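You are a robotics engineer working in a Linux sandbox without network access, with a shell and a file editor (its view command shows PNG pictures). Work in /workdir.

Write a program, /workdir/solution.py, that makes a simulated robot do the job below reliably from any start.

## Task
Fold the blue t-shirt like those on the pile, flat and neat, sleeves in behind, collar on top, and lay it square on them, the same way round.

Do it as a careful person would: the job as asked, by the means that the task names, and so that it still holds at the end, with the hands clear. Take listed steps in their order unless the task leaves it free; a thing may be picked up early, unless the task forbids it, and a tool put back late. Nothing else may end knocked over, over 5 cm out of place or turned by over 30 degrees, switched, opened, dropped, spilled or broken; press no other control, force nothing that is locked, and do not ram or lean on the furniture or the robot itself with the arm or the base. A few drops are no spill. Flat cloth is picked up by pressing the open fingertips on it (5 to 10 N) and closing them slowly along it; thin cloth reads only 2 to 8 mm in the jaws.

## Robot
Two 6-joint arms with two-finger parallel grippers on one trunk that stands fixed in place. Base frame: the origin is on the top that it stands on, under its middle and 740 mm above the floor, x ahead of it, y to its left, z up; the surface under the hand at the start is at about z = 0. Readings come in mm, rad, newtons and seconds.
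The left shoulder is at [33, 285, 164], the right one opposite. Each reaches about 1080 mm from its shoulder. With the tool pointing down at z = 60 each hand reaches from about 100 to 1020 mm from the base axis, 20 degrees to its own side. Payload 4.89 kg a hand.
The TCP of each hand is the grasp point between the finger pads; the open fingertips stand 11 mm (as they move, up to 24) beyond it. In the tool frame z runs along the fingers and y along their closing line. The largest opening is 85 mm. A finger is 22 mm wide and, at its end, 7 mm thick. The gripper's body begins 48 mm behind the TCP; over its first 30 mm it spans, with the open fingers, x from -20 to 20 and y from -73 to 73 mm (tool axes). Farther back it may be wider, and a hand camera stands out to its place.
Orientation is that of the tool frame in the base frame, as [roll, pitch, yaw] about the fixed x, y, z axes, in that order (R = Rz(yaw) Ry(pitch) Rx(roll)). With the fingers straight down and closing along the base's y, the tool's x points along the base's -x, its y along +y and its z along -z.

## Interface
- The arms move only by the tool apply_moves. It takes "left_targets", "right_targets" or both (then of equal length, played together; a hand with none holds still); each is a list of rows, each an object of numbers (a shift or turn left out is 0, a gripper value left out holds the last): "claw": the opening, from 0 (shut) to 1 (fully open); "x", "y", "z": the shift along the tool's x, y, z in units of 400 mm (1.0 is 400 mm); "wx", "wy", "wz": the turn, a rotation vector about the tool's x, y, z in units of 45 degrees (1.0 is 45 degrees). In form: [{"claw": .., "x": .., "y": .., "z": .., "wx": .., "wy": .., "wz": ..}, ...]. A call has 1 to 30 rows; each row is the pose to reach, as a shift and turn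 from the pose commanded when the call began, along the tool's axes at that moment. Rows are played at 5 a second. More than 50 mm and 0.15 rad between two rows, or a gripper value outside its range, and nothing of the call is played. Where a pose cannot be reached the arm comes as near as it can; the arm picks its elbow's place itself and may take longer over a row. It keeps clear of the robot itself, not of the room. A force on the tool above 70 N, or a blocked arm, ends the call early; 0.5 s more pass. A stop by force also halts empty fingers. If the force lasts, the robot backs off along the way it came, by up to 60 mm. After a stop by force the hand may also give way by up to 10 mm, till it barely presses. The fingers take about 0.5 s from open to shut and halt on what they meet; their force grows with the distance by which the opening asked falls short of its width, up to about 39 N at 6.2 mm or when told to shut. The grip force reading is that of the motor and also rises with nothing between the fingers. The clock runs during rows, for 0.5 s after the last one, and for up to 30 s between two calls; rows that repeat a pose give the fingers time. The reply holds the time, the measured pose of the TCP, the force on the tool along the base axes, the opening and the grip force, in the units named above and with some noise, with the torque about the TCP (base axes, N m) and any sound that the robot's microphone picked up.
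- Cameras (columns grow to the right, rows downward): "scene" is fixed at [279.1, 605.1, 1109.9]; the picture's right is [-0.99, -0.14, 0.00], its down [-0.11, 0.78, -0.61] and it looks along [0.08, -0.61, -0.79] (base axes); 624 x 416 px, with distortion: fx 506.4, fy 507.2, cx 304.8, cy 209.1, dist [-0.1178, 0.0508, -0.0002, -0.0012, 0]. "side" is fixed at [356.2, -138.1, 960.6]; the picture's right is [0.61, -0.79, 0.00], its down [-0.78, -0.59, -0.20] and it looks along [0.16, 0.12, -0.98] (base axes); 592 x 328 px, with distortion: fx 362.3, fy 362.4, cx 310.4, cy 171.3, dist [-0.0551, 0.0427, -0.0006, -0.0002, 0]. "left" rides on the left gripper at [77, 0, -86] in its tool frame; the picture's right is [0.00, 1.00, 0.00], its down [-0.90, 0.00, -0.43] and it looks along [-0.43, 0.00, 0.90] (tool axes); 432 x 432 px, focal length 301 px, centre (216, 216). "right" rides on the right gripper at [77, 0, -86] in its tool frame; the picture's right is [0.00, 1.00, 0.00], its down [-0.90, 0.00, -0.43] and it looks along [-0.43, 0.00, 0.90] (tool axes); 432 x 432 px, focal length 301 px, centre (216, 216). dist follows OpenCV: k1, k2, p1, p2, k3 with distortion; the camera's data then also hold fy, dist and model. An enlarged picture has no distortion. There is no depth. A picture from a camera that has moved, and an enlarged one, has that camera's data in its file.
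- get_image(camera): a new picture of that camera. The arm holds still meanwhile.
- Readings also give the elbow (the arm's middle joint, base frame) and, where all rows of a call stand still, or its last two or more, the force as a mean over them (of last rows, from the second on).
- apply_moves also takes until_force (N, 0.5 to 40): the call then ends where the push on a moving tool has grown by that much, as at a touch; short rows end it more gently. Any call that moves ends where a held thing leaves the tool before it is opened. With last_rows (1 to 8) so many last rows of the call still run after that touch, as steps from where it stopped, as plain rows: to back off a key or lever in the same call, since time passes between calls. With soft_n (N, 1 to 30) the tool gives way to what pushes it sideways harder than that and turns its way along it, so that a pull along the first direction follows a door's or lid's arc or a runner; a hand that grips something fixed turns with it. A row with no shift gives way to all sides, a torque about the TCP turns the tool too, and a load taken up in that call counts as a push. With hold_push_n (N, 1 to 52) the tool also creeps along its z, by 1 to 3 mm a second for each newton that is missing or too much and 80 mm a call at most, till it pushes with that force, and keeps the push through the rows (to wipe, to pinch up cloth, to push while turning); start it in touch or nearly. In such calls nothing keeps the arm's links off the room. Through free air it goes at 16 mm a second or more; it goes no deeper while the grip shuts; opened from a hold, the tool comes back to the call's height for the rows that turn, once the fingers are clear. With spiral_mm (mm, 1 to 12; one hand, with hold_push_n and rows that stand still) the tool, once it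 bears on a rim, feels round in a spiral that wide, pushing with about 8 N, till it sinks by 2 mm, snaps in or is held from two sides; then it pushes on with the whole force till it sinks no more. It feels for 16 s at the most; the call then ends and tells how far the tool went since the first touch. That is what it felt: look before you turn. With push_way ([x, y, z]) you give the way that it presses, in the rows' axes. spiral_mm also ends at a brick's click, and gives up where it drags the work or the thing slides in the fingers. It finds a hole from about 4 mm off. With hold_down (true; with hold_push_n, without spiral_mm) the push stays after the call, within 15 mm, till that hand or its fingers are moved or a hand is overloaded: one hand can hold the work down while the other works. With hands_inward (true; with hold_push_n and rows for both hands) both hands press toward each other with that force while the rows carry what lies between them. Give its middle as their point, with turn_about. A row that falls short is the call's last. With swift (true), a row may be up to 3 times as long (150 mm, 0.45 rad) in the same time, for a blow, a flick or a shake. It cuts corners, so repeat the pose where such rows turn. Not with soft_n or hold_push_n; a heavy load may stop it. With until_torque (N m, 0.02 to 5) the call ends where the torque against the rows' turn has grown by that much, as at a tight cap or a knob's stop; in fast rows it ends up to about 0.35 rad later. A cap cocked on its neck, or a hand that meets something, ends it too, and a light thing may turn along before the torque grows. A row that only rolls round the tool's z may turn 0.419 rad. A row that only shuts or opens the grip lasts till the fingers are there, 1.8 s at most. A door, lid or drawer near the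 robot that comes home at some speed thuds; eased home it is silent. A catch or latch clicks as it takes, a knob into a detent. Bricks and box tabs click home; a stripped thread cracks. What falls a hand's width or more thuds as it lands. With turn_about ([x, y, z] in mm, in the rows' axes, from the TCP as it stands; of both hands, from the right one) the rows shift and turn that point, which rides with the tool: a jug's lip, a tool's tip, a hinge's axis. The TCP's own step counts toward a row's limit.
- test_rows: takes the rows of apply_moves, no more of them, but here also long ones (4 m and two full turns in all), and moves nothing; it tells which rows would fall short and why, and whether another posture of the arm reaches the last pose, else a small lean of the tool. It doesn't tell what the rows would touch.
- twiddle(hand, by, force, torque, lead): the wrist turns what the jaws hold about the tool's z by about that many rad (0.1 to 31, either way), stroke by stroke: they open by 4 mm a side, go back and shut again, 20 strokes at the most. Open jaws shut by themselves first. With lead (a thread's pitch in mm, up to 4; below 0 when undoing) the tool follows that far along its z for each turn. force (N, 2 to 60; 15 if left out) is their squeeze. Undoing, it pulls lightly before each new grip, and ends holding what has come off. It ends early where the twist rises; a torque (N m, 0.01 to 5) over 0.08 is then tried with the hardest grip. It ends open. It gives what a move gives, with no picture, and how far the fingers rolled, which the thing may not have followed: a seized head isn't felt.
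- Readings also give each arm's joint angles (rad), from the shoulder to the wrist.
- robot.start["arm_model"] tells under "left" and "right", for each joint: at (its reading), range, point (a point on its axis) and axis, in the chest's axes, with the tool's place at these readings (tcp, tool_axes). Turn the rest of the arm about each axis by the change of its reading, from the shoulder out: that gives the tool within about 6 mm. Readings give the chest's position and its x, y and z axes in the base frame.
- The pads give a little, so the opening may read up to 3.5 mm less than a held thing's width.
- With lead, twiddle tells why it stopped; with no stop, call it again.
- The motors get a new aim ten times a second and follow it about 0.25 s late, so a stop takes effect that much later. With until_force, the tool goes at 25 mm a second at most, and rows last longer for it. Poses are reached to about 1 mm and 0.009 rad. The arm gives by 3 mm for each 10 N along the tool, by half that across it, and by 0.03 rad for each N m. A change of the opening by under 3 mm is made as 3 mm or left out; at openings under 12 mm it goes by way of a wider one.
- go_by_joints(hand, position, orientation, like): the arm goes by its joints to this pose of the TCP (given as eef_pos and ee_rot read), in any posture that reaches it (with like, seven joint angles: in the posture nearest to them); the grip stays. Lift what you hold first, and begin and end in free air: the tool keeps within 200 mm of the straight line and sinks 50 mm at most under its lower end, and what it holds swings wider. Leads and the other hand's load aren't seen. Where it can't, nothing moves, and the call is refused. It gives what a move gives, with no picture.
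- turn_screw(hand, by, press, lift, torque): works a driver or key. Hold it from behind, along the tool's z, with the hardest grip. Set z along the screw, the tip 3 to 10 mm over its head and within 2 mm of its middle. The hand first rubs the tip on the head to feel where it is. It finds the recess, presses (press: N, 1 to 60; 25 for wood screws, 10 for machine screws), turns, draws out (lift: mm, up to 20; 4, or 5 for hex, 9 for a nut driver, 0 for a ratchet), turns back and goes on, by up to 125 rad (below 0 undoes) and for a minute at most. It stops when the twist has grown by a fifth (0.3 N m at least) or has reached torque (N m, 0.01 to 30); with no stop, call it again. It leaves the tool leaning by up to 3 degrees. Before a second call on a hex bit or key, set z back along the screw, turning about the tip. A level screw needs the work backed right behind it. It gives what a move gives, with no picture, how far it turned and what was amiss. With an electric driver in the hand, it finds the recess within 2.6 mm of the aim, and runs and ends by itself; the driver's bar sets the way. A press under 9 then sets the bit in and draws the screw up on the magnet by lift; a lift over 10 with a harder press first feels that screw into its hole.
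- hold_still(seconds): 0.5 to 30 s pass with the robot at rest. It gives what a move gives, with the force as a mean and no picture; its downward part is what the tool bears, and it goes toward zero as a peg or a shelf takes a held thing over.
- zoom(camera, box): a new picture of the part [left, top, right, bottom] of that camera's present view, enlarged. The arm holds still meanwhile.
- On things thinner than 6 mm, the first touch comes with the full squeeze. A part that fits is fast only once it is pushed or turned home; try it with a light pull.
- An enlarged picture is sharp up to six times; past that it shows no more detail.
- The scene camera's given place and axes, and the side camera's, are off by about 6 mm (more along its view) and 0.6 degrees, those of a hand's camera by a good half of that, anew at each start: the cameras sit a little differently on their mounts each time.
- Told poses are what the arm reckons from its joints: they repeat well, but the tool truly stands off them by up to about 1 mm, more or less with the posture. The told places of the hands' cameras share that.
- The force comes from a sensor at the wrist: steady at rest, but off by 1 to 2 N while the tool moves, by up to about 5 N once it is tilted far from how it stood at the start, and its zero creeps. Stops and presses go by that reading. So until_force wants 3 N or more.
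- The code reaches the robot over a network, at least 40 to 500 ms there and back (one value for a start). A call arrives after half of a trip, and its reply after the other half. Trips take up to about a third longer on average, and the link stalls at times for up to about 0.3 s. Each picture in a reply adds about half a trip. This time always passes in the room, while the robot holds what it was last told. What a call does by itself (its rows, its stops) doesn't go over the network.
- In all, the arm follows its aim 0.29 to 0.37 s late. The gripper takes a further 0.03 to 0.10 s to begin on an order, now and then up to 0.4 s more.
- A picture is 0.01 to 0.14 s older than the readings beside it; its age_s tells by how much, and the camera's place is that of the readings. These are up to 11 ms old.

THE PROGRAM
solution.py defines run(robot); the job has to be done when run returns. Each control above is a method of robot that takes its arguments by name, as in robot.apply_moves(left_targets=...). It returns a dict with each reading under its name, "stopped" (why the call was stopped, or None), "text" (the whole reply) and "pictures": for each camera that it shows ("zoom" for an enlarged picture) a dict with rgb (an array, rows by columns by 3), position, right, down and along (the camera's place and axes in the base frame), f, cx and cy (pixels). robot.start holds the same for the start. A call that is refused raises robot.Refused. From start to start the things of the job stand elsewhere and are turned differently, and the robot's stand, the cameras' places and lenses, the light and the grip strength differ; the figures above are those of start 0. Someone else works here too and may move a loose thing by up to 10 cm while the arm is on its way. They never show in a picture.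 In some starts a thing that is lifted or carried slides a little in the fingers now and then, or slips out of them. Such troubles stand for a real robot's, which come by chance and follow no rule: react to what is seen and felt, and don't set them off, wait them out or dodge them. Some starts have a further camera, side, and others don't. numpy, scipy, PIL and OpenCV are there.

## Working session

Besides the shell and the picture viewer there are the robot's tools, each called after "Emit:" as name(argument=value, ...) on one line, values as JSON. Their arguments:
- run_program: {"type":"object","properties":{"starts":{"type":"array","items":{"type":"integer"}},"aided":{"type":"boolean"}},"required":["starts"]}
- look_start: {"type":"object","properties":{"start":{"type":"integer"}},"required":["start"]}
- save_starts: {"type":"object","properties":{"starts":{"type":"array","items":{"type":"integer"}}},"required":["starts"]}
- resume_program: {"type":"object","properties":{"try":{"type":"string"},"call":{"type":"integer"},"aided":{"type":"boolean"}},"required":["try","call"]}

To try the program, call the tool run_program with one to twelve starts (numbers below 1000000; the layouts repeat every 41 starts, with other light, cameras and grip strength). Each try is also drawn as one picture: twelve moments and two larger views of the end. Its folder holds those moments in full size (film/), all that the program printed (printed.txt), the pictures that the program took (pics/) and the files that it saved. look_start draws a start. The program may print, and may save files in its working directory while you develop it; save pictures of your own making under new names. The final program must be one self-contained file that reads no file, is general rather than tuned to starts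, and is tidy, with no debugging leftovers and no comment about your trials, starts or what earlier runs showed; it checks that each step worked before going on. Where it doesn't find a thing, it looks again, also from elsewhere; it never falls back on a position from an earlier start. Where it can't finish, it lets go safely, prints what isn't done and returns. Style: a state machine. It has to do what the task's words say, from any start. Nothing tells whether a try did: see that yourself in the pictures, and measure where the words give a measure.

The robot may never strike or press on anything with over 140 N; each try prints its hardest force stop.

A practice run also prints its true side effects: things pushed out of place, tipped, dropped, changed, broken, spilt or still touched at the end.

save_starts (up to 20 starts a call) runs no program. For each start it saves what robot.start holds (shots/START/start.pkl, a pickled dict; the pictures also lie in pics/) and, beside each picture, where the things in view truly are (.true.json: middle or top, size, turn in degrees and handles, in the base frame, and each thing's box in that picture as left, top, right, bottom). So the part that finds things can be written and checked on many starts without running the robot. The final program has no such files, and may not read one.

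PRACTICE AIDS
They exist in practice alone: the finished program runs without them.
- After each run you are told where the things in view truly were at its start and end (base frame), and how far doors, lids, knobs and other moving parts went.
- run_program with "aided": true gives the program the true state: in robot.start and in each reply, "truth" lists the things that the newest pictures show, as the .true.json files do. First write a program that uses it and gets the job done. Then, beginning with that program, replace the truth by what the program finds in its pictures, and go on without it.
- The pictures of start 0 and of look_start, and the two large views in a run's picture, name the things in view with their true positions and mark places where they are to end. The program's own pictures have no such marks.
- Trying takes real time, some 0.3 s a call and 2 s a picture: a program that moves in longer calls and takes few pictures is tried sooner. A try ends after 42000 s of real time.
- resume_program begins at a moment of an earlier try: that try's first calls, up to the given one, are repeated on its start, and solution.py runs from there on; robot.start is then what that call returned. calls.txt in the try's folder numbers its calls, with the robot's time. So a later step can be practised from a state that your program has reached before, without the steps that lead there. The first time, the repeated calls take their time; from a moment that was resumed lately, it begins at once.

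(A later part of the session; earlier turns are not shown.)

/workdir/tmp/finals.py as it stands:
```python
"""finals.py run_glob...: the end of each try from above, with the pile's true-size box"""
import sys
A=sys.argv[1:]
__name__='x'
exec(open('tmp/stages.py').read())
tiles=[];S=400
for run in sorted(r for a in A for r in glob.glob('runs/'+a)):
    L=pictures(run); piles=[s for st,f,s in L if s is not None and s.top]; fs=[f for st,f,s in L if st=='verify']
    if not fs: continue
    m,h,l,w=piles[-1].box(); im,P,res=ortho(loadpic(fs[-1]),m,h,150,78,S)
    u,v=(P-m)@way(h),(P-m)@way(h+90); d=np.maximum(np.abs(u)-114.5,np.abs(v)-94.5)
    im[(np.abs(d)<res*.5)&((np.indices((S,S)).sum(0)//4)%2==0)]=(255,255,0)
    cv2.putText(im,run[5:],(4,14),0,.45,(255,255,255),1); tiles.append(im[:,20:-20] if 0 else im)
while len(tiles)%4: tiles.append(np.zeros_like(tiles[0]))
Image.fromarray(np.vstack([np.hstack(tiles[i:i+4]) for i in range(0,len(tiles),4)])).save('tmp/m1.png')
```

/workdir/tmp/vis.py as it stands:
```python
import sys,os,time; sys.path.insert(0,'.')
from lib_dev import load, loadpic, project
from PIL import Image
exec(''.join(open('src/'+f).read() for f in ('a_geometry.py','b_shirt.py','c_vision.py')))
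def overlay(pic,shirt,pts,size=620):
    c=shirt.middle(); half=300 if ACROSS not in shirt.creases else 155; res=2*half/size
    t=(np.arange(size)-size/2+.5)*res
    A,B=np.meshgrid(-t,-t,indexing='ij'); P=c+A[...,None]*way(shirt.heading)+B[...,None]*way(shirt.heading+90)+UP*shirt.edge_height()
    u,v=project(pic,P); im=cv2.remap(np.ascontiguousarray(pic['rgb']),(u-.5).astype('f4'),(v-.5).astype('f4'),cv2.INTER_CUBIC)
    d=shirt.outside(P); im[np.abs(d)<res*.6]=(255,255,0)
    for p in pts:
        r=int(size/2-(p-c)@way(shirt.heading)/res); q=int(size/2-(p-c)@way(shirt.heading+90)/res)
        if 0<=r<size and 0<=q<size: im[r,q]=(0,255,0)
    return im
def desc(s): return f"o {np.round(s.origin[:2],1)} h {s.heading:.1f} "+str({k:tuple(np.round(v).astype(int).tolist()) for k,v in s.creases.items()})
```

Emit:
run_program(starts=[216,220,228,233,215,206,211,238,244,224,230,212], aided=true)

```text
start 216: the program ran to its end; ended at 161 s after 83 calls; force stops 0; side effects: none; picture: runs/022_start216/film.png
truly, at the start (base frame, mm): blue t-shirt middle [310.0, 52.0, 2.0], its own corners (two of the hem, then the upper outer ends) [[595.0, 34.0, 2.0], [384.0, -224.0, 2.0], [62.0, -70.0, 3.0], [382.0, 320.0, 3.0]], the middle of its top edge [154.0, 181.0, 2.0], 100% lying open; folded blue t-shirt middle [562.0, -311.0, 52.0], turned -28.0 degrees; folded blue t-shirt middle [560.0, -303.0, 31.0], turned -27.0 degrees; folded blue t-shirt middle [562.0, -309.0, 10.0], turned -29.0 degrees
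truly, at the end (base frame, mm): blue t-shirt middle [559.0, -321.0, 74.0], its own corners (two of the hem, then the upper outer ends) [[566.0, -211.0, 76.0], [640.0, -250.0, 72.0], [530.0, -294.0, 67.0], [605.0, -326.0, 78.0]], the middle of its top edge [614.0, -228.0, 65.0], 28% lying open; folded blue t-shirt middle [564.0, -308.0, 52.0], turned -28.0 degrees; folded blue t-shirt middle [562.0, -300.0, 31.0], turned -27.0 degrees; folded blue t-shirt middle [564.0, -306.0, 10.0], turned -29.0 degrees
The shirt lies folded on the pile.

start 220: the program ran to its end; ended at 169 s after 82 calls; force stops 0; side effects: none; picture: runs/022_start220/film.png
truly, at the start (base frame, mm): blue t-shirt middle [307.0, 18.0, 2.0], its own corners (two of the hem, then the upper outer ends) [[591.0, -17.0, 2.0], [365.0, -262.0, 2.0], [52.0, -90.0, 3.0], [394.0, 281.0, 3.0]], the middle of its top edge [158.0, 155.0, 2.0], 100% lying open; folded blue t-shirt middle [424.0, -415.0, 52.0], turned -71.0 degrees; folded blue t-shirt middle [424.0, -408.0, 31.0], turned -69.0 degrees; folded blue t-shirt middle [420.0, -415.0, 10.0], turned -72.0 degrees
truly, at the end (base frame, mm): blue t-shirt middle [411.0, -420.0, 75.0], its own corners (two of the hem, then the upper outer ends) [[482.0, -354.0, 79.0], [506.0, -422.0, 79.0], [443.0, -470.0, 71.0], [447.0, -451.0, 84.0]], the middle of its top edge [502.0, -381.0, 64.0], 28% lying open; folded blue t-shirt middle [426.0, -415.0, 52.0], turned -71.0 degrees; folded blue t-shirt middle [426.0, -407.0, 31.0], turned -69.0 degrees; folded blue t-shirt middle [422.0, -415.0, 10.0], turned -72.0 degrees
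The shirt lies folded on the pile.

start 228: the program ran to its end; ended at 185 s after 82 calls; force stops 0; side effects: none; picture: runs/022_start228/film.png
truly, at the start (base frame, mm): blue t-shirt middle [332.0, 5.0, 2.0], its own corners (two of the hem, then the upper outer ends) [[617.0, -10.0, 2.0], [409.0, -270.0, 2.0], [85.0, -121.0, 3.0], [401.0, 273.0, 3.0]], the middle of its top edge [174.0, 131.0, 2.0], 100% lying open; folded blue t-shirt middle [442.0, -472.0, 52.0], turned -22.0 degrees; folded blue t-shirt middle [442.0, -469.0, 31.0], turned -21.0 degrees; folded blue t-shirt middle [445.0, -474.0, 10.0], turned -23.0 degrees
truly, at the end (base frame, mm): blue t-shirt middle [435.0, -483.0, 74.0], its own corners (two of the hem, then the upper outer ends) [[437.0, -378.0, 72.0], [497.0, -406.0, 78.0], [445.0, -466.0, 67.0], [489.0, -478.0, 83.0]], the middle of its top edge [475.0, -382.0, 64.0], 28% lying open; folded blue t-shirt middle [442.0, -470.0, 52.0], turned -22.0 degrees; folded blue t-shirt middle [443.0, -466.0, 31.0], turned -21.0 degrees
The shirt lies folded on the pile.

start 233: the program ran to its end; ended at 157 s after 82 calls; force stops 0; side effects: none; picture: runs/022_start233/film.png
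truly, at the start (base frame, mm): blue t-shirt middle [296.0, 70.0, 2.0], its own corners (two of the hem, then the upper outer ends) [[581.0, 82.0, 2.0], [399.0, -196.0, 2.0], [62.0, -78.0, 3.0], [338.0, 344.0, 3.0]], the middle of its top edge [126.0, 181.0, 2.0], 100% lying open; folded blue t-shirt middle [538.0, -312.0, 52.0], turned -21.0 degrees; folded blue t-shirt middle [539.0, -308.0, 31.0], turned -19.0 degrees; folded blue t-shirt middle [542.0, -314.0, 10.0], turned -22.0 degrees
truly, at the end (base frame, mm): blue t-shirt middle [534.0, -310.0, 75.0], its own corners (two of the hem, then the upper outer ends) [[541.0, -196.0, 77.0], [604.0, -237.0, 79.0], [594.0, -326.0, 72.0], [514.0, -288.0, 73.0]], the middle of its top edge [583.0, -220.0, 69.0], 27% lying open; folded blue t-shirt middle [539.0, -310.0, 52.0], turned -20.0 degrees; folded blue t-shirt middle [540.0, -307.0, 31.0], turned -19.0 degrees; folded blue t-shirt middle [543.0, -313.0, 10.0], turned -22.0 degrees
Not done: the shirt does not lie neat and square on the pile.

start 215: the program ran to its end; ended at 216 s after 87 calls; force stops 0; side effects: none; picture: runs/022_start215/film.png
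truly, at the start (base frame, mm): blue t-shirt middle [435.0, 3.0, 2.0], its own corners (two of the hem, then the upper outer ends) [[587.0, -238.0, 2.0], [255.0, -218.0, 2.0], [191.0, 133.0, 3.0], [694.0, 102.0, 3.0]], the middle of its top edge [448.0, 205.0, 2.0], 100% lying open; folded blue t-shirt middle [303.0, -422.0, 52.0], turned -85.0 degrees; folded blue t-shirt middle [310.0, -412.0, 31.0], turned -84.0 degrees; folded blue t-shirt middle [306.0, -420.0, 10.0], turned -86.0 degrees
truly, at the end (base frame, mm): blue t-shirt middle [290.0, -425.0, 75.0], its own corners (two of the hem, then the upper outer ends) [[389.0, -367.0, 80.0], [397.0, -443.0, 78.0], [305.0, -494.0, 72.0], [309.0, -460.0, 80.0]], the middle of its top edge [390.0, -404.0, 73.0], 27% lying open; folded blue t-shirt middle [304.0, -422.0, 52.0], turned -85.0 degrees; folded blue t-shirt middle [311.0, -411.0, 31.0], turned -84.0 degrees; folded blue t-shirt middle [306.0, -420.0, 10.0], turned -86.0 degrees
The shirt lies folded on the pile.

start 206: the program ran to its end; ended at 160 s after 85 calls; force stops 0; side effects: none; picture: runs/022_start206/film.png
truly, at the start (base frame, mm): blue t-shirt middle [395.0, 40.0, 2.0], its own corners (two of the hem, then the upper outer ends) [[601.0, -157.0, 2.0], [274.0, -218.0, 2.0], [126.0, 106.0, 3.0], [622.0, 200.0, 3.0]], the middle of its top edge [357.0, 239.0, 2.0], 100% lying open; folded blue t-shirt middle [410.0, -403.0, 52.0], turned -118.0 degrees; folded blue t-shirt middle [415.0, -397.0, 31.0], turned -117.0 degrees; folded blue t-shirt middle [407.0, -400.0, 10.0], turned -120.0 degrees
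truly, at the end (base frame, mm): blue t-shirt middle [400.0, -402.0, 76.0], its own corners (two of the hem, then the upper outer ends) [[513.0, -411.0, 77.0], [474.0, -468.0, 82.0], [373.0, -466.0, 71.0], [396.0, -443.0, 88.0]], the middle of its top edge [492.0, -444.0, 73.0], 27% lying open; folded blue t-shirt middle [413.0, -404.0, 52.0], turned -118.0 degrees; folded blue t-shirt middle [417.0, -398.0, 31.0], turned -117.0 degrees; folded blue t-shirt middle [409.0, -401.0, 10.0], turned -120.0 degrees
The shirt lies folded on the pile.

start 211: the program ran to its end; ended at 154 s after 84 calls; force stops 0; side effects: none; picture: runs/022_start211/film.png
truly, at the start (base frame, mm): blue t-shirt middle [396.0, 38.0, 2.0], its own corners (two of the hem, then the upper outer ends) [[527.0, -215.0, 2.0], [197.0, -167.0, 2.0], [163.0, 189.0, 3.0], [662.0, 115.0, 3.0]], the middle of its top edge [426.0, 239.0, 2.0], 100% lying open; folded blue t-shirt middle [413.0, -399.0, 52.0], turned -59.0 degrees; folded blue t-shirt middle [414.0, -396.0, 31.0], turned -58.0 degrees; folded blue t-shirt middle [413.0, -404.0, 10.0], turned -61.0 degrees
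truly, at the end (base frame, mm): blue t-shirt middle [401.0, -412.0, 74.0], its own corners (two of the hem, then the upper outer ends) [[469.0, -317.0, 77.0], [504.0, -385.0, 80.0], [445.0, -471.0, 71.0], [434.0, -444.0, 81.0]], the middle of its top edge [493.0, -363.0, 71.0], 27% lying open; folded blue t-shirt middle [413.0, -399.0, 52.0], turned -59.0 degrees; folded blue t-shirt middle [414.0, -396.0, 31.0], turned -58.0 degrees; folded blue t-shirt middle [413.0, -404.0, 10.0], turned -61.0 degrees
The shirt lies folded on the pile.

start 238: the program ran to its end; ended at 159 s after 84 calls; force stops 0; side effects: none; picture: runs/022_start238/film.png
truly, at the start (base frame, mm): blue t-shirt middle [353.0, 54.0, 2.0], its own corners (two of the hem, then the upper outer ends) [[546.0, -157.0, 2.0], [215.0, -195.0, 2.0], [89.0, 139.0, 3.0], [591.0, 197.0, 3.0]], the middle of its top edge [330.0, 255.0, 2.0], 100% lying open; folded blue t-shirt middle [345.0, -397.0, 52.0], turned -123.0 degrees; folded blue t-shirt middle [350.0, -392.0, 31.0], turned -122.0 degrees; folded blue t-shirt middle [341.0, -395.0, 10.0], turned -124.0 degrees
truly, at the end (base frame, mm): blue t-shirt middle [338.0, -401.0, 74.0], its own corners (two of the hem, then the upper outer ends) [[445.0, -412.0, 77.0], [408.0, -482.0, 71.0], [317.0, -460.0, 72.0], [335.0, -446.0, 83.0]], the middle of its top edge [432.0, -448.0, 66.0], 28% lying open; folded blue t-shirt middle [350.0, -404.0, 52.0], turned -119.0 degrees; folded blue t-shirt middle [355.0, -398.0, 31.0], turned -118.0 degrees; folded blue t-shirt middle [347.0, -401.0, 10.0], turned -120.0 degrees
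The shirt lies folded on the pile.

start 244: the program ran to its end; ended at 152 s after 85 calls; force stops 0; side effects: none; picture: runs/022_start244/film.png
truly, at the start (base frame, mm): blue t-shirt middle [434.0, 73.0, 2.0], its own corners (two of the hem, then the upper outer ends) [[626.0, -139.0, 2.0], [295.0, -176.0, 2.0], [171.0, 159.0, 3.0], [672.0, 215.0, 3.0]], the middle of its top edge [412.0, 275.0, 2.0], 100% lying open; folded blue t-shirt middle [311.0, -363.0, 52.0], turned -122.0 degrees; folded blue t-shirt middle [315.0, -358.0, 31.0], turned -121.0 degrees; folded blue t-shirt middle [307.0, -361.0, 10.0], turned -124.0 degrees
truly, at the end (base frame, mm): blue t-shirt middle [301.0, -361.0, 74.0], its own corners (two of the hem, then the upper outer ends) [[407.0, -380.0, 74.0], [365.0, -444.0, 78.0], [263.0, -418.0, 72.0], [294.0, -406.0, 84.0]], the middle of its top edge [386.0, -418.0, 65.0], 28% lying open; folded blue t-shirt middle [314.0, -365.0, 52.0], turned -122.0 degrees; folded blue t-shirt middle [319.0, -360.0, 31.0], turned -121.0 degrees; folded blue t-shirt middle [310.0, -363.0, 10.0], turned -124.0 degrees
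The shirt lies folded on the pile.

start 224: the program ran to its end; ended at 262 s after 171 calls; force stops 0; side effects: none; picture: runs/022_start224/film.png
truly, at the start (base frame, mm): blue t-shirt middle [349.0, -19.0, 2.0], its own corners (two of the hem, then the upper outer ends) [[292.0, -299.0, 2.0], [66.0, -54.0, 2.0], [262.0, 244.0, 3.0], [605.0, -126.0, 3.0]], the middle of its top edge [498.0, 119.0, 2.0], 100% lying open
truly, at the end (base frame, mm): blue t-shirt middle [-68.0, -197.0, 76.0], its own corners (two of the hem, then the upper outer ends) [[11.0, -279.0, 77.0], [-59.0, -293.0, 78.0], [-79.0, -213.0, 67.0], [-94.0, -214.0, 81.0]], the middle of its top edge [-39.0, -295.0, 74.0], 27% lying open
STACK: the arms do not get on
INSPECT: a move fell short
INSPECT: the shirt is not where it was seen
SURVEY: the shirt or the pile is not in sight
SURVEY: the shirt or the pile is not in sight
SURVEY: the shirt or the pile is not in sight
SURVEY: the shirt or the pile is not in sight
Not done: the folded shirt is not on the pile.

start 230: the program ran to its end; ended at 304 s after 143 calls; force stops 0; side effects: none; picture: runs/022_start230/film.png
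truly, at the start (base frame, mm): blue t-shirt middle [301.0, 56.0, 2.0], its own corners (two of the hem, then the upper outer ends) [[335.0, -228.0, 2.0], [43.0, -67.0, 2.0], [135.0, 278.0, 3.0], [577.0, 35.0, 3.0]], the middle of its top edge [398.0, 233.0, 2.0], 100% lying open
truly, at the end (base frame, mm): blue t-shirt middle [308.0, 52.0, 7.0], its own corners (two of the hem, then the upper outer ends) [[236.0, -164.0, 19.0], [180.0, -136.0, 18.0], [392.0, 119.0, 34.0], [313.0, 169.0, 14.0]], the middle of its top edge [390.0, 232.0, 2.0], 52% lying open
FOLD_ACROSS: a hand holds no cloth
FOLD_ACROSS: a hand holds no cloth
FOLD_ACROSS: a hand holds no cloth
FOLD_ACROSS: a hand holds no cloth
FOLD_ACROSS: a hand holds no cloth
FOLD_ACROSS: a hand holds no cloth
FOLD_ACROSS: a hand holds no cloth
Not done: the shirt is not folded.

start 212: the program ran to its end; ended at 186 s after 87 calls; force stops 0; side effects: none; picture: runs/022_start212/film.png
truly, at the start (base frame, mm): blue t-shirt middle [322.0, 30.0, 2.0], its own corners (two of the hem, then the upper outer ends) [[376.0, -250.0, 2.0], [74.0, -111.0, 2.0], [141.0, 240.0, 3.0], [599.0, 28.0, 3.0]], the middle of its top edge [407.0, 214.0, 2.0], 100% lying open
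truly, at the end (base frame, mm): blue t-shirt middle [-82.0, -214.0, 74.0], its own corners (two of the hem, then the upper outer ends) [[-10.0, -292.0, 69.0], [-93.0, -316.0, 77.0], [-42.0, -220.0, 70.0], [-102.0, -249.0, 74.0]], the middle of its top edge [-34.0, -312.0, 64.0], 30% lying open; folded blue t-shirt middle [-77.0, -219.0, 52.0], turned -161.0 degrees; folded blue t-shirt middle [-70.0, -218.0, 31.0], turned -160.0 degrees; folded blue t-shirt middle [-77.0, -214.0, 10.0], turned -162.0 degrees
The shirt lies folded on the pile.
```

```bash
cd /workdir && export OMP_NUM_THREADS=1; ls runs/022_start230; python3 tmp/finals.py '022_*'; cp tmp/m1.png tmp/f022.png; echo; grep -n -A14 "== fold_across" runs/022_start230/dev.log | head -34 | cut -c1-260; echo ......; grep -A28 "== stack" runs/022_start224/dev.log | head -34 | cut -c1-420
```

```text
calls.txt
dev.log
film
film.png
pics
printed.txt
solution.py

85:== fold_across
86-   plan cost 182 margin 9 senses [ 1 -1]
87-  [53] t=118.7 w=806 n=10  L[330 248  71   0   0  62] R[ 455  187   72    0    0 -118] err [-0.5  1.  -0.6][-0.3 -0.1  0.1] open [34.3 34.3] Fz [ 0.6 -0.1]
88-  [55] look left w=807
89-  [56] look right w=808
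90-   close-up clash 0.0
91-  [57] t=120.6 w=818 n=3  L[331 248   7   0   0  62] R[ 455  187    6    0    0 -118] err [0.7 0.6 0.4][-0.4 -0.1 -0.4] open [34.3 34.3] Fz [0.9 0.9]
92-  [58] t=121.9 w=847 n=3 P L[331 248   4   0   0  62] R[ 456  187    3    0    0 -118] err [-0.4  0.  -3. ][ 0.1  0.1 -2.9] open [34.3 34.6] Fz [3.1 6. ]
93-      TEXT ['left_mean force: [0.12, -0.09, 2.28]', 'right_mean force: [0.17, -0.22, 3.53]']
94-  [59] t=128.9 w=1024 n=7 P L[325 234   4   0   0  62] R[ 449  175    4    0    0 -118] err [ 0.7 -0.6 -0.9][ 0.2  0.5 -0.9] open [5.3 0. ] Fz [6.4 6.5]
95-  [60] t=129.9 w=1051 n=1  L[324 233   4   0   0  62] R[ 448  173    4    0    0 -118] err [1.2 0.8 1.2][0.5 0.7 0.8] open [5.3 0. ] Fz [11.6  8.2]
96-  [61] t=132.7 w=1117 n=7  L[329 247   4   0   0  62] R[ 455  185    4    0    0 -117] err [-1.7 -0.7 -3.6][-0.9 -1.5 -3.5] open [32.3 34.6] Fz [1.7 1.9]
97-      TEXT ['left_mean force: [-0.13, -0.93, 2.15]', 'right_mean force: [0.55, -0.93, 1.99]']
98-FOLD_ACROSS: a hand holds no cloth
99-== recover
--
109:== fold_across
110-   plan cost 176 margin 9 senses [ 1 -1]
111-  [66] t=148.6 w=1189 n=12  L[330 248  71   0   0  62] R[ 456  190   71    0    0 -117] err [-1.4 -0.9 -0.1][-0.6  1.9 -1. ] open [33.7 34. ] Fz [0.7 0.8]
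112-  [68] look left w=1190
113-  [69] look right w=1190
114-   close-up clash 0.0
115-  [70] t=150.6 w=1200 n=3  L[332 250   7   0   0  62] R[ 456  187    6    0    0 -118] err [0.4 0.8 0.3][-0.9 -0.5 -0.1] open [33.7 34. ] Fz [0.9 0.8]
116-  [71] t=151.9 w=1233 n=3 P L[332 250   3   0   0  62] R[ 456  187    3    0    0 -118] err [ 0.  -0.1 -3.5][ 0.1  0.1 -3.1] open [33.7 34. ] Fz [4.8 3.9]
117-      TEXT ['left_mean force: [-0.07, 0.28, 2.91]', 'right_mean force: [0.41, -0.07, 2.48]']
118-  [72] t=158.9 w=1403 n=7 P L[326 237   4   0   0  62] R[ 450  175    4    0    0 -118] err [ 0.3 -0.1 -0.8][ 0.6  0.3 -1.1] open [4.3 0. ] Fz [6.7 6.4]
119-  [73] t=159.9 w=1426 n=1  L[325 235   4   0   0  63] R[ 449  174    4   -1    0 -118] err [0.9 0.6 0.8][0.3 0.7 0.7] open [4.3 0. ] Fz [9.4 8.6]
120-  [74] t=162.7 w=1483 n=7  L[330 248   4   0   0  62] R[ 456  187    4    0    0 -118] err [-1.7 -0.9 -3.1][-1.1 -1.2 -3.5] open [35.3 34.6] Fz [0.7 1.6]
121-      TEXT ['left_mean force: [-0.26, -0.47, 0.91]', 'right_mean force: [0.13, -0.6, 1.98]']
122-FOLD_ACROSS: a hand holds no cloth
123-== recover
--
133:== fold_across
134-   plan cost 176 margin 9 senses [ 1 -1]
......
== stack
  [65] t=131.1 w=1451 n=8  L[330 480 329   0   0  90] R[-127 -210  266   26    0  -90] err [ 0.1  0.1 -1. ][-0.3 -0.3 -1.3] open [84.8 84.8] Fz [-0.1  0.1]
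  [66] look right w=1452
   plan cost 277 margin 9 senses [1 1]
  [67] t=145.0 w=1469 n=16  L[293 126 259  -5   4 -20] R[   7 -166  251   12    3 -112] err [ 1.6 -0.7 -1. ][ 0.2 -0.3 -0.5] open [46.1 46.1] Fz [-0.3  0.7]
  [68] t=149.2 w=1472 n=17  L[ 251 -229   69  -11    6 -130] R[ 141 -122   67   -1    6 -134] err [-0.5 -0.8  2. ][-0.1  0.4 -0. ] open [46.1 46.1] Fz [0.2 0.1]
  [70] look left w=1473
  [71] look right w=1473
   close-up clash 0.0
  [72] t=150.9 w=1484 n=3  L[ 253 -228    8  -13    7 -130] R[ 141 -121    9    4    6 -134] err [ 0.1  0.5 -0.4][-0.3  0.8  0.7] open [46.1 46.1] Fz [-0.1  0.9]
  [73] t=152.3 w=1521 n=3 P L[ 252 -227    3  -13    6 -130] R[ 142 -122    5    4    7 -134] err [-0.2  1.2 -5.2][ 0.8 -0.7 -4.4] open [46.4 46.1] Fz [7.3 1.4]
      TEXT ['left_mean force: [0.18, -0.6, 3.46]', 'right_mean force: [-0.28, -0.17, 1.19]']
  [74] t=154.8 w=1606 n=9 P L[ 265 -212    6  -13   14 -130] R[ 156 -107    7    4   14 -134] err [-1.2 -0.2 -1.7][ 0.5  0.5 -2.8] open [6.5 7.2] Fz [6.8 6.6]
  [75] t=156.0 w=1643 n=2  L[ 272 -206   72   -6   12 -132] R[ 160 -102   71    2   15 -134] err [ 0.1  0.7 -2.1][-0.4 -0.1 -2.6] open [5.9 6.8] Fz [-0.2 -1.5]
  [76] t=161.2 w=1796 n=19  L[ 104 -155  257   -4   12  -83] R[ -48 -175  257   -3    7  -83] err [ 0.3  0.  -0.5][ 1.1 -1.4  0.2] open [4.9 6.5] Fz [-0.8 -0.7]
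  [77] t=165.8 w=1928 n=19  L[  27 -201   99   -8    0  -63] R[-113 -275  110  -12   -6  -61] err [ 4.   4.1 -6. ][-1.9 -1.2  5.1] open [4.3 6.5] Fz [-13.5  14.8]
  [78] t=166.7 w=1955 n=2  L[  30 -214   88   -9   -4  -63] R[-112 -284   98  -12   -8  -62] err [ 0.1  7.9 14.9][-5.4  7.6 25.1] open [4.3 6.5] Fz [-14.9  16.6]
      TEXT ['right hand out of reach, approached as far as the arm can: row 1 (row 1: the arm would meet the other arm; short by 11.0 mm and 0.052 rad)']
  [79] t=167.7 w=1978 n=1  L[  32 -224   79   -9   -8  -62] R[-114 -288   91  -14   -9  -61] err [1.6 0.2 5.8][-7.1  4.3 18.4] open [4.3 6.5] Fz [-3.5  6.8]
      TEXT ['right hand out of reach, approached as far as the arm can: row 1 (row 1: the arm would meet the other arm; short by 25.0 mm and 0.105 rad)']
  [80] t=168.6 w=2000 n=5  L[  36 -232   78   -9  -11  -63] R[-112 -293   87  -13  -10  -62] err [-7.2 16.  10.3][-14.1  25.8  20.4] open [4.3 6.5] Fz [1.7 2.6]
      TEXT ['right hand out of reach, approached as far as the arm can: row 1 (row 1: the arm would meet the other arm; short by 10.0 mm and 0.07 rad)']
  [81] t=170.2 w=2033 n=5  L[  39 -237   75   -8  -13  -63] R[-110 -297   84  -13  -12  -62] err [-4.7 11.9  7.8][-12.   22.1  16.6] open [18.4 18.4] Fz [3.7 0.2]
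      TEXT ['right hand out of reach, approached as far as the arm can: row 1 (row 1: the arm would meet the other arm; short by 7.0 mm and 0.07 rad)']
  [82] t=171.2 w=2049 n=5  L[  39 -239   75   -8  -13  -63] R[-109 -299   83  -13  -12  -61] err [-4.3 10.3  7.1][-11.6  20.3  15.7] open [18.7 18.4] Fz [ 6.4 -3.2]
      TEXT ['right hand out of reach, approached as far as the arm can: row 1 (row 1: the arm would meet the other arm; short by 6.0 mm and 0.07 rad)']
  [83] t=172.1 w=2064 n=5  L[  39 -239   75   -8  -13  -63] R[-109 -299   83  -13  -12  -61] err [-4.2 10.3  7. ][-11.6  20.3  15.7] open [18.7 18.4] Fz [ 6.6 -3. ]
      TEXT ['right hand out of reach, approached as far as the arm can: row 1 (row 1: the arm would meet the other arm; short by 7.0 mm and 0.087 rad)']
  [84] t=173.0 w=2079 n=5  L[  39 -239   75   -8  -13  -63] R[-109 -299   83  -13  -12  -61] err [-4.2 10.3  7. ][-11.6  20.3  15.7] open [18.7 18.4] Fz [ 6.4 -3. ]
```

View /workdir/tmp/f022.png

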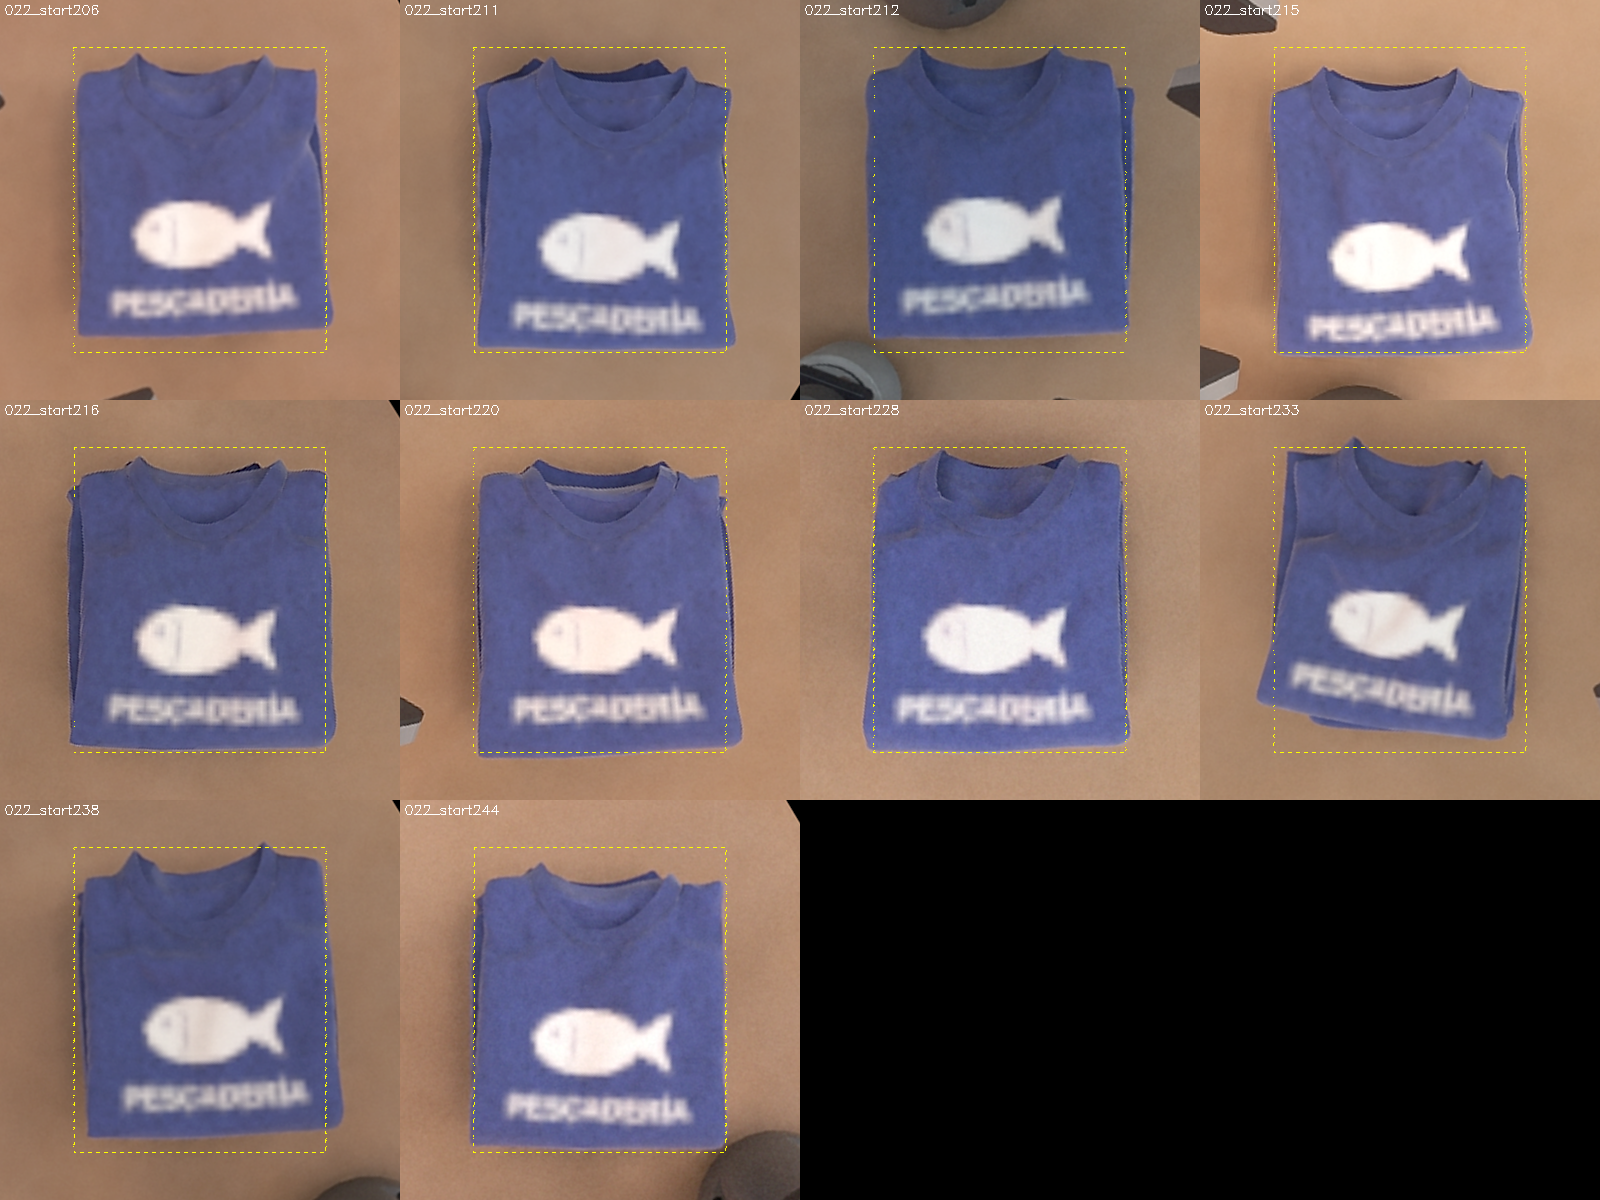

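```bash
cd /workdir && export OMP_NUM_THREADS=1; sed -n 30,50p tmp/stages.py; python3 tmp/stages.py 022_start233 022_start230 022_start224; grep -A16 "== stack" runs/022_start233/dev.log | grep -v TEXT | cut -c1-200; grep -h "shirt o\|pile o" runs/022_start233/dev.log | tail -4
```

```text
                im,P,res=ortho(loadpic(f),s.middle(),s.heading,150 if ACROSS in s.creases else 260,s.edge_height(),S)
            elif st=='verify':
                s=pile; im,P,res=ortho(loadpic(f),s.middle(),s.heading,150,78,S)
            else: continue
            im[(np.abs(s.outside(P))<res*.5)&((np.indices((S,S)).sum(0)//4)%2==0)]=(255,255,0)
            cv2.putText(im,run[5:]+' '+f.split('/')[-1][:3],(4,14),0,.45,(255,255,255),1); tiles.append(im)
        tiles=tiles[-4:]; rows.append(np.hstack(tiles+[np.zeros((S,S,3),np.uint8)]*(4-len(tiles))))
    Image.fromarray(np.vstack(rows)).save('tmp/m1.png')
== stack
  [65] t=123.5 w=1202 n=16  L[296 446 329  -2  -1 103] R[ 606 -312  268   25    0   90] err [-0.  -0.  -0.8][ 1.3 -0.6 -0. ] open [85.1 85.1] Fz [ 0.  -1.3]
  [66] look right w=1203
   plan cost 17 margin 10 senses [1 1]
  [67] t=131.1 w=1210 n=20  L[508  37  66  -2   7 -31] R[428 -97  68   1   6 -31] err [-1.4 -0.1 -1.2][-1.   0.1  1. ] open [46.4 46.4] Fz [0.1 0.3]
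  [69] look left w=1211
  [70] look right w=1212
   close-up clash 0.0
  [71] t=133.0 w=1224 n=3  L[510  36   9  -2   6 -31] R[429 -98   9   1   7 -31] err [ 0.1 -0.5  0.3][-0.  -0.5  0.2] open [46.4 46.4] Fz [0.6 0.5]
  [72] t=134.3 w=1259 n=3 P L[509  36   2  -2   6 -31] R[428 -97   3   1   7 -31] err [-0.6  0.5 -6.3][-0.7  0.5 -5.9] open [46.4 46.4] Fz [3.2 2.9]
  [73] t=137.5 w=1363 n=9 P L[492  46   6  -3  13 -31] R[412 -86   7   1  13 -31] err [-0.4 -0.1 -1. ][ 1.1  0.5 -0.7] open [7.3 8.8] Fz [8.  7.7]
  [74] t=138.6 w=1399 n=2  L[484  51  71  -2  14 -31] R[403 -83  72   1  14 -31] err [-0.9  0.1 -2.9][-1.1  0.4 -2.3] open [6.4 8.8] Fz [-0.7 -1. ]
  [75] t=143.3 w=1559 n=20  L[ 447 -171  256   -3   16   44] R[ 556 -283  256   -1   12   44] err [ 1.  -0.3 -0.3][-0.  -0.1 -0.5] open [5.9 7.9] Fz [-0.9 -0.5]
  [76] t=148.1 w=1705 n=20  L[ 477 -250  104   -4    5   71] R[ 624 -303  104    4    1   70] err [0.2 0.3 0.5][-0.4  0.4  0.1] open [5.9 7.9] Fz [-0.2  0.7]
  [77] t=149.2 w=1747 n=2  L[ 482 -236   73   -4    2   70] R[ 630 -288   72    4   -1   70] err [ 0.  -0.6  1.6][-0.1 -0.9  1.1] open [5.9 7.9] Fz [4.6 5.3]
  [78] t=150.9 w=1811 n=5  L[ 492 -206   64   -4    1   70] R[ 640 -258   66    4   -1   70] err [-0.3  0.6 -1.7][-0.4  0.9 -0.4] open [60.1 60.5] Fz [1.  2.8]
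   shirt o [495.6 -56.2] h 146.3 {-1: (93, 94)}
   shirt o [499.6 -53.4] h 147.7 {1: (99, 93), -1: (95, 95)}
   shirt o [116.1 193.8] h -33.2 {1: (83, 102), -1: (102, 90), 0: (234, 230)} box [403.8   9. ] -31.1 220x190 top 0.0
   pile o [ 421.2 -631. ] h 70.0 {1: (74, 93), -1: (79, 94), 0: (227, 228)} box [ 538. -312.] 70.3 225x181 top 57.4
```

View /workdir/tmp/m1.png

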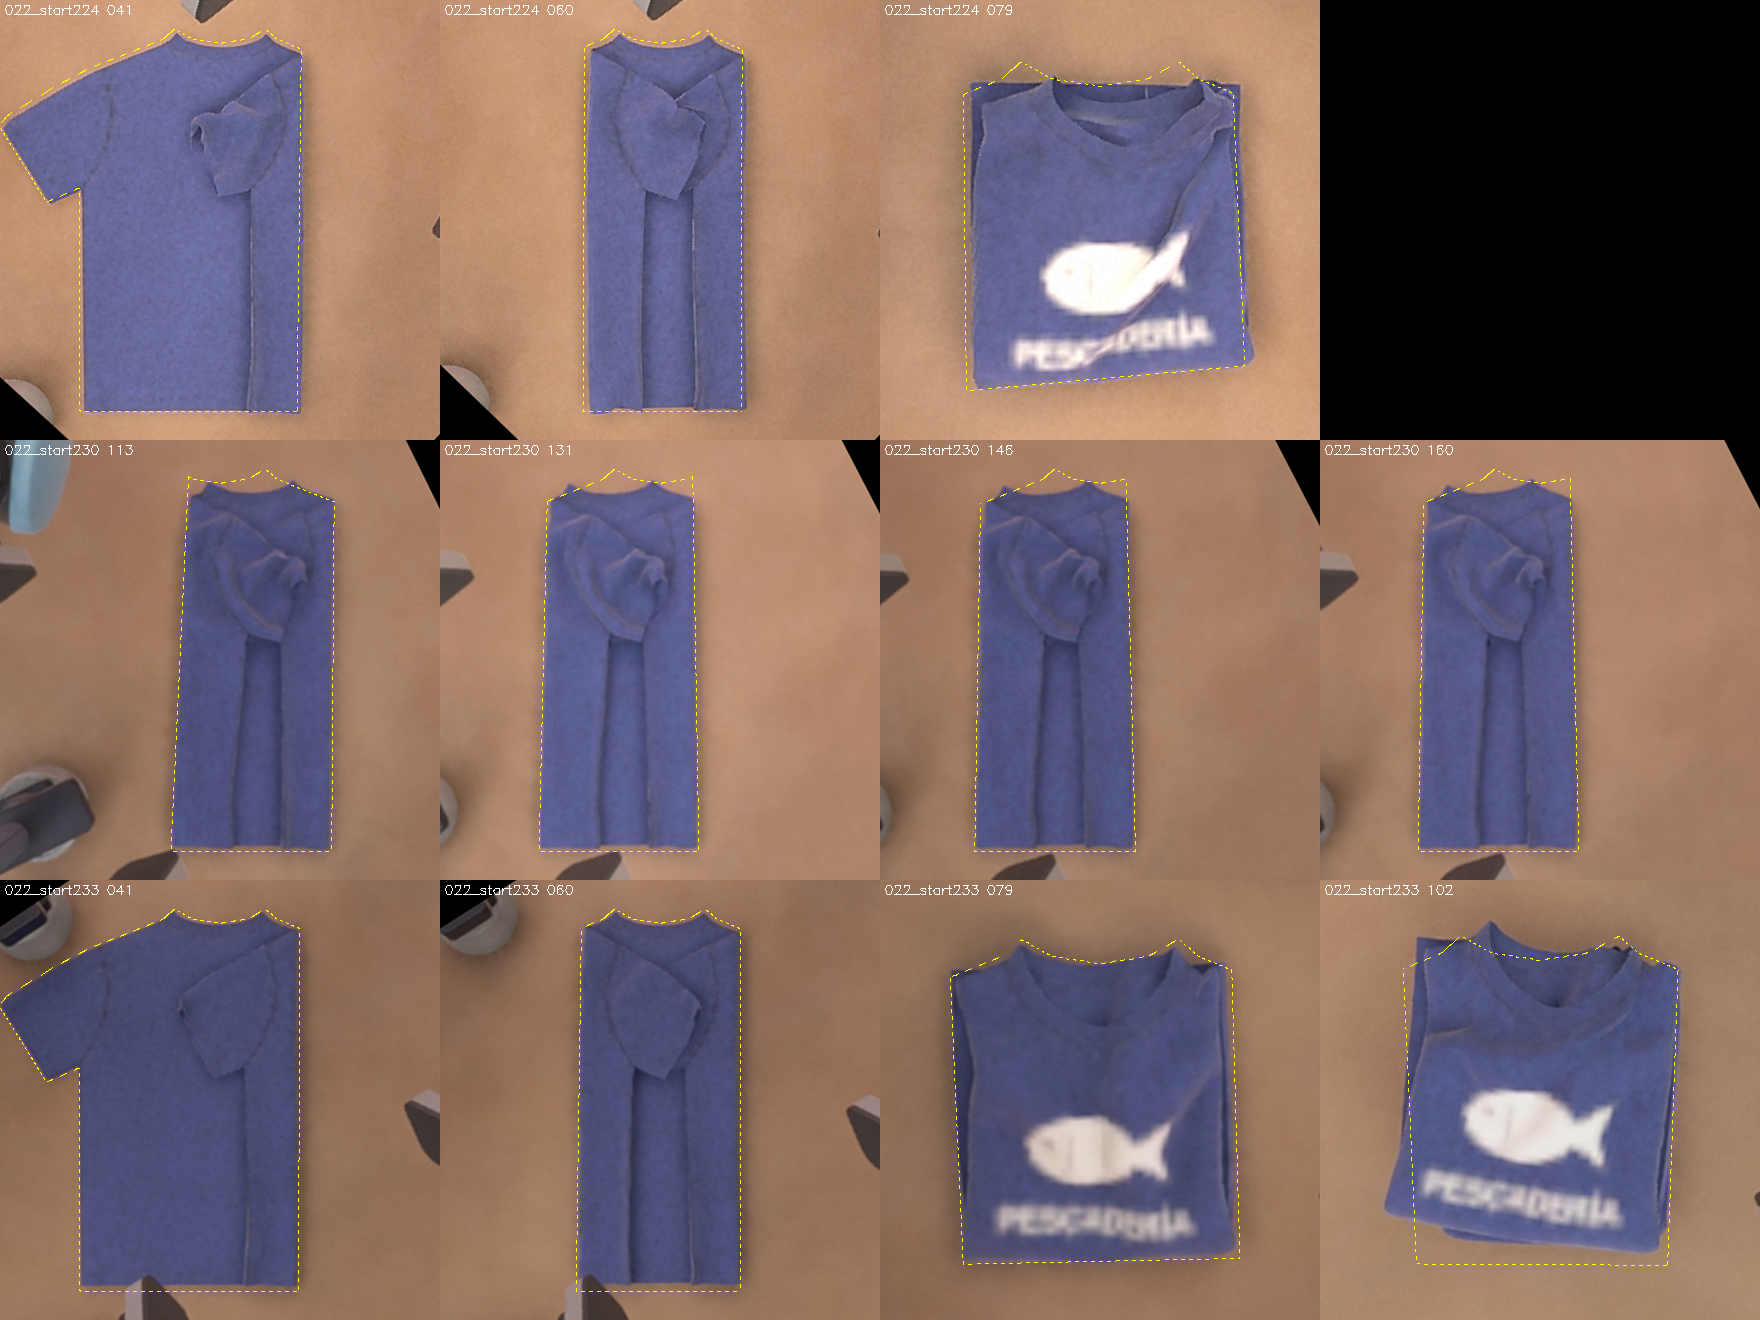

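```bash
cd /workdir && grep -h "mounts\|shirt o\|misfit\|TRUTH {" runs/022_start230/dev.log | head -16 | cut -c1-220; echo; grep -h "mounts\|shirt o\|misfit\|TRUTH {" runs/022_start224/dev.log | head -14 | cut -c1-220; grep -A14 "== fold_across" runs/022_start224/dev.log | grep -v "TEXT\|look" | cut -c1-200; awk '/== fold_side/{n++} n==2' runs/022_start230/dev.log | head -20 | grep -v "TEXT\|look" | cut -c1-200; ls runs/022_start230/film
```

```text
   shirt o [ 187.  -145.7] h 60.0 {}
   mounts {'left': [-1.17, 3.35, 3.74, 0.15, 0.24, 0.04], 'right': [-2.15, -2.77, -3.68, -0.38, 0.34, -0.14]}
      TRUTH {'corners': [[335, -228, 2], [577, 35, 3], [135, 278, 3], [43, -67, 2]], 'top_z': 8, 'neck': [398, 233, 2]}
   shirt o [ 190.1 -150.8] h 61.4 {}
   misfit [-2.6 -2.  -0.3  1.3 22.9]
      TRUTH {'corners': [[335, -228, 2], [577, 35, 3], [135, 278, 3], [43, -67, 2]], 'top_z': 8, 'neck': [398, 233, 2]}
   shirt o [ 191.9 -154. ] h 60.8 {-1: (92, 94)}
   misfit [-4.5 -3.6 -0.7  1.4  2.3]
      TRUTH {'corners': [[270, -195, 2], [478, 176, 4], [139, 276, 2], [45, -69, 2]], 'top_z': 21, 'neck': [402, 228, 2]}
   shirt o [ 184.3 -148.6] h 64.3 {1: (81, 57), -1: (108, 116)}
   misfit [-14.5  -6.9  -0.3   2.4   4.3]
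      TRUTH {'corners': [[281, -192, 2], [472, 177, 11], [328, 265, 6], [115, -111, 12]], 'top_z': 37, 'neck': [391, 231, 2]}
   shirt o [ 165.1 -136.9] h 63.9 {1: (57, 36), -1: (133, 136)}
   misfit [-21.4 -12.2  -0.3   1.8   3.2]
      TRUTH {'corners': [[280, -192, 2], [469, 176, 10], [345, 266, 2], [115, -107, 12]], 'top_z': 37, 'neck': [387, 229, 2]}
   shirt o [ 164.3 -136.8] h 63.9 {1: (56, 36), -1: (133, 137)}

   shirt o [ 180.2 -181.8] h 45.0 {}
   mounts {'left': [-0.2, -0.6, -0.2, 0.2, -0.43, -0.35], 'right': [0.24, -6.4, -3.43, -0.6, 0.45, 0.23]}
      TRUTH {'corners': [[605, -126, 3], [262, 244, 3], [66, -54, 2], [292, -299, 2]], 'top_z': 8, 'neck': [498, 119, 2]}
   shirt o [ 178.1 -177.5] h 42.7 {}
   misfit [-2.6 -2.  -0.5  0.9  1.4]
      TRUTH {'corners': [[605, -126, 3], [262, 244, 3], [66, -54, 2], [292, -299, 2]], 'top_z': 8, 'neck': [498, 119, 2]}
   shirt o [ 178.7 -182.2] h 42.0 {-1: (91, 96)}
   misfit [-4.9 -3.7 -0.6  1.3  2.1]
      TRUTH {'corners': [[556, 38, 4], [266, 242, 2], [68, -56, 2], [240, -246, 3]], 'top_z': 29, 'neck': [500, 112, 2]}
   shirt o [ 177.9 -189.6] h 44.1 {1: (91, 89), -1: (96, 97)}
   misfit [-7.6 -6.  -0.9  1.9  2.7]
      TRUTH {'corners': [[248, -253, 2], [548, 42, 3], [432, 172, 5], [120, -124, 14]], 'top_z': 34, 'neck': [490, 114, 2]}
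   shirt o [494.3 122.9] h -135.1 {1: (89, 93), -1: (109, 91), 0: (244, 227)} box [ 249.8 -118.9] -133.6 216x187 top 0.0
   misfit [-11.4  -5.7  -0.    2.6   7.1]
== fold_across
   plan cost 307 margin 9 senses [ 1 -1]
  [50] t=101.2 w=811 n=20  L[429 156  70   0   0  44] R[ 536   45   72    0    0 -136] err [ 0.   1.1 -1.4][ 0.8 -0.4  0.5] open [34.  34.4] Fz [0.5 0.4]
   close-up clash 0.0
  [54] t=102.9 w=822 n=3  L[429 155   7   0   0  44] R[ 535   45    6    0    0 -136] err [-0.5  0.3  0.1][-0.2 -0.2 -0.1] open [34.  34.4] Fz [0.5 1.2]
  [55] t=104.2 w=853 n=3 P L[429 155   3   0   0  44] R[ 535   45    3    0    0 -136] err [ 0.4 -0.1 -3.4][ 0.1  0.  -3.4] open [34.  34.7] Fz [4.9 3.2]
  [56] t=111.2 w=1041 n=7 P L[420 145   4   0   0  44] R[ 526   35    4    1    0 -136] err [ 0.8  0.2 -0.6][ 0.6  0.8 -0.9] open [4.  3.2] Fz [7.1 6.8]
  [57] t=113.0 w=1117 n=2  L[410 137  42   0  -4  44] R[ 517   27   41   -1    3 -136] err [-1.3 -0.3 -2. ][-0.4 -1.  -3.4] open [2.3 1.6] Fz [-0.1 -0.7]
  [58] t=117.2 w=1311 n=17  L[ 155 -107   62   -6  -22   43] R[ 261 -217   63  -21   22 -132] err [-0.3  0.8 -1. ][-1.   0.9 -0. ] open [2.3 1.6] Fz [ 0.3 -1.5]
  [59] t=118.4 w=1350 n=2  L[ 150 -114   22   -8  -20   44] R[ 256 -224   22  -31   19 -132] err [ 0.3 -0.1  0.4][ 0.1 -0.6  0.4] open [2.3 1.6] Fz [ 1.9 -1.4]
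  [60] t=120.5 w=1409 n=7  L[ 142 -122   22   -9    1   44] R[ 249 -231   22  -30    0 -132] err [-0.2 -0.1 -0.1][ 0.8  0.2 -0.4] open [32.4 32.4] Fz [ 1.2 -1.5]
== fold_side
   plan cost 128 margin 9 senses [1 1]
  [38] t=85.3 w=415 n=24  L[139 248  72 -21   0 155] R[ 69 -61  72 -14   0 156] err [-1.   0.2  0.3][-0.2 -0.6  0.8] open [34. 34.] Fz [-0.8  1. ]
   close-up clash 0.0
  [42] t=87.2 w=420 n=3  L[140 248   7 -21   0 155] R[ 68 -61   6  -9   0 155] err [0.  0.3 0.1][-0.6  0.5 -0.1] open [34. 34.] Fz [-0.1  0.5]
  [43] t=88.6 w=436 n=3 P L[141 248   4 -20   0 155] R[ 68 -61   3  -9   0 155] err [ 1.3  0.5 -3.1][ 0.6  0.3 -3.8] open [34.3 34. ] Fz [8.2 4.9]
  [44] t=95.5 w=553 n=7 P L[154 242   5 -21   0 155] R[ 82 -66   4 -10   0 155] err [-0.4  0.   0.1][ 0.2  0.7 -0.5] open [2.  5.3] Fz [4.9 6.1]
  [45] t=96.7 w=574 n=2  L[163 236  36 -10  -5 153] R[ 87 -71  14  -5  -5 153] err [-0.4  0.7 -2. ][-0.  -0.4 -2.2] open [2. 5.] Fz [-0.9 -0.1]
  [46] t=99.9 w=648 n=12  L[357 128  53   0 -33 151] R[ 156 -109   25    0  -33  151] err [-0.1  0.4 -0.9][ 0.  -0.3  0.5] open [2.  3.3] Fz [-0.4  1.1]
  [47] t=101.1 w=682 n=2  L[366 123  20  -1 -38 151] R[ 158 -110   12    0  -38  151] err [ 1.1 -0.2 -0.3][-0.6  0.1 -0. ] open [2.  3.3] Fz [-0.4  1.1]
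  [48] t=103.9 w=744 n=7  L[373 118  20   0  -8 151] R[ 169 -115   12    0   -8  151] err [-0.5  0.2 -0. ][0.6 0.7 0.2] open [32.3 34.6] Fz [-0.4  0.4]
  [49] t=105.7 w=775 n=5  L[427  88  20   0  -8 151] R[ 220 -146   12    0   -8  151] err [ 0.3  0.1 -0.1][-0.4 -0.9 -0.6] open [32.3 34.6] Fz [0.1 0.1]
  [50] t=106.9 w=793 n=2  L[426  89  90   0  -8 151] R[ 220 -145   82    0   -8  151] err [-0.   0.4 -0.2][-0.6  0.3 -0. ] open [32.3 34.6] Fz [-0.8 -0.3]
== inspect
  [51] t=110.1 w=795 n=12  L[330 480 330   0   0  90] R[304 122 387  25   0 180] err [ 0.4 -0.3 -0.5][ 2.5 -0.7 -0.1] open [85.1 85.1] Fz [ 0.1 -0.8]
00_0s.png
01_18s.png
02_38s.png
03_50s.png
04_71s.png
05_101s.png
06_129s.png
07_159s.png
08_189s.png
09_218s.png
10_257s.png
11_304s.png
```

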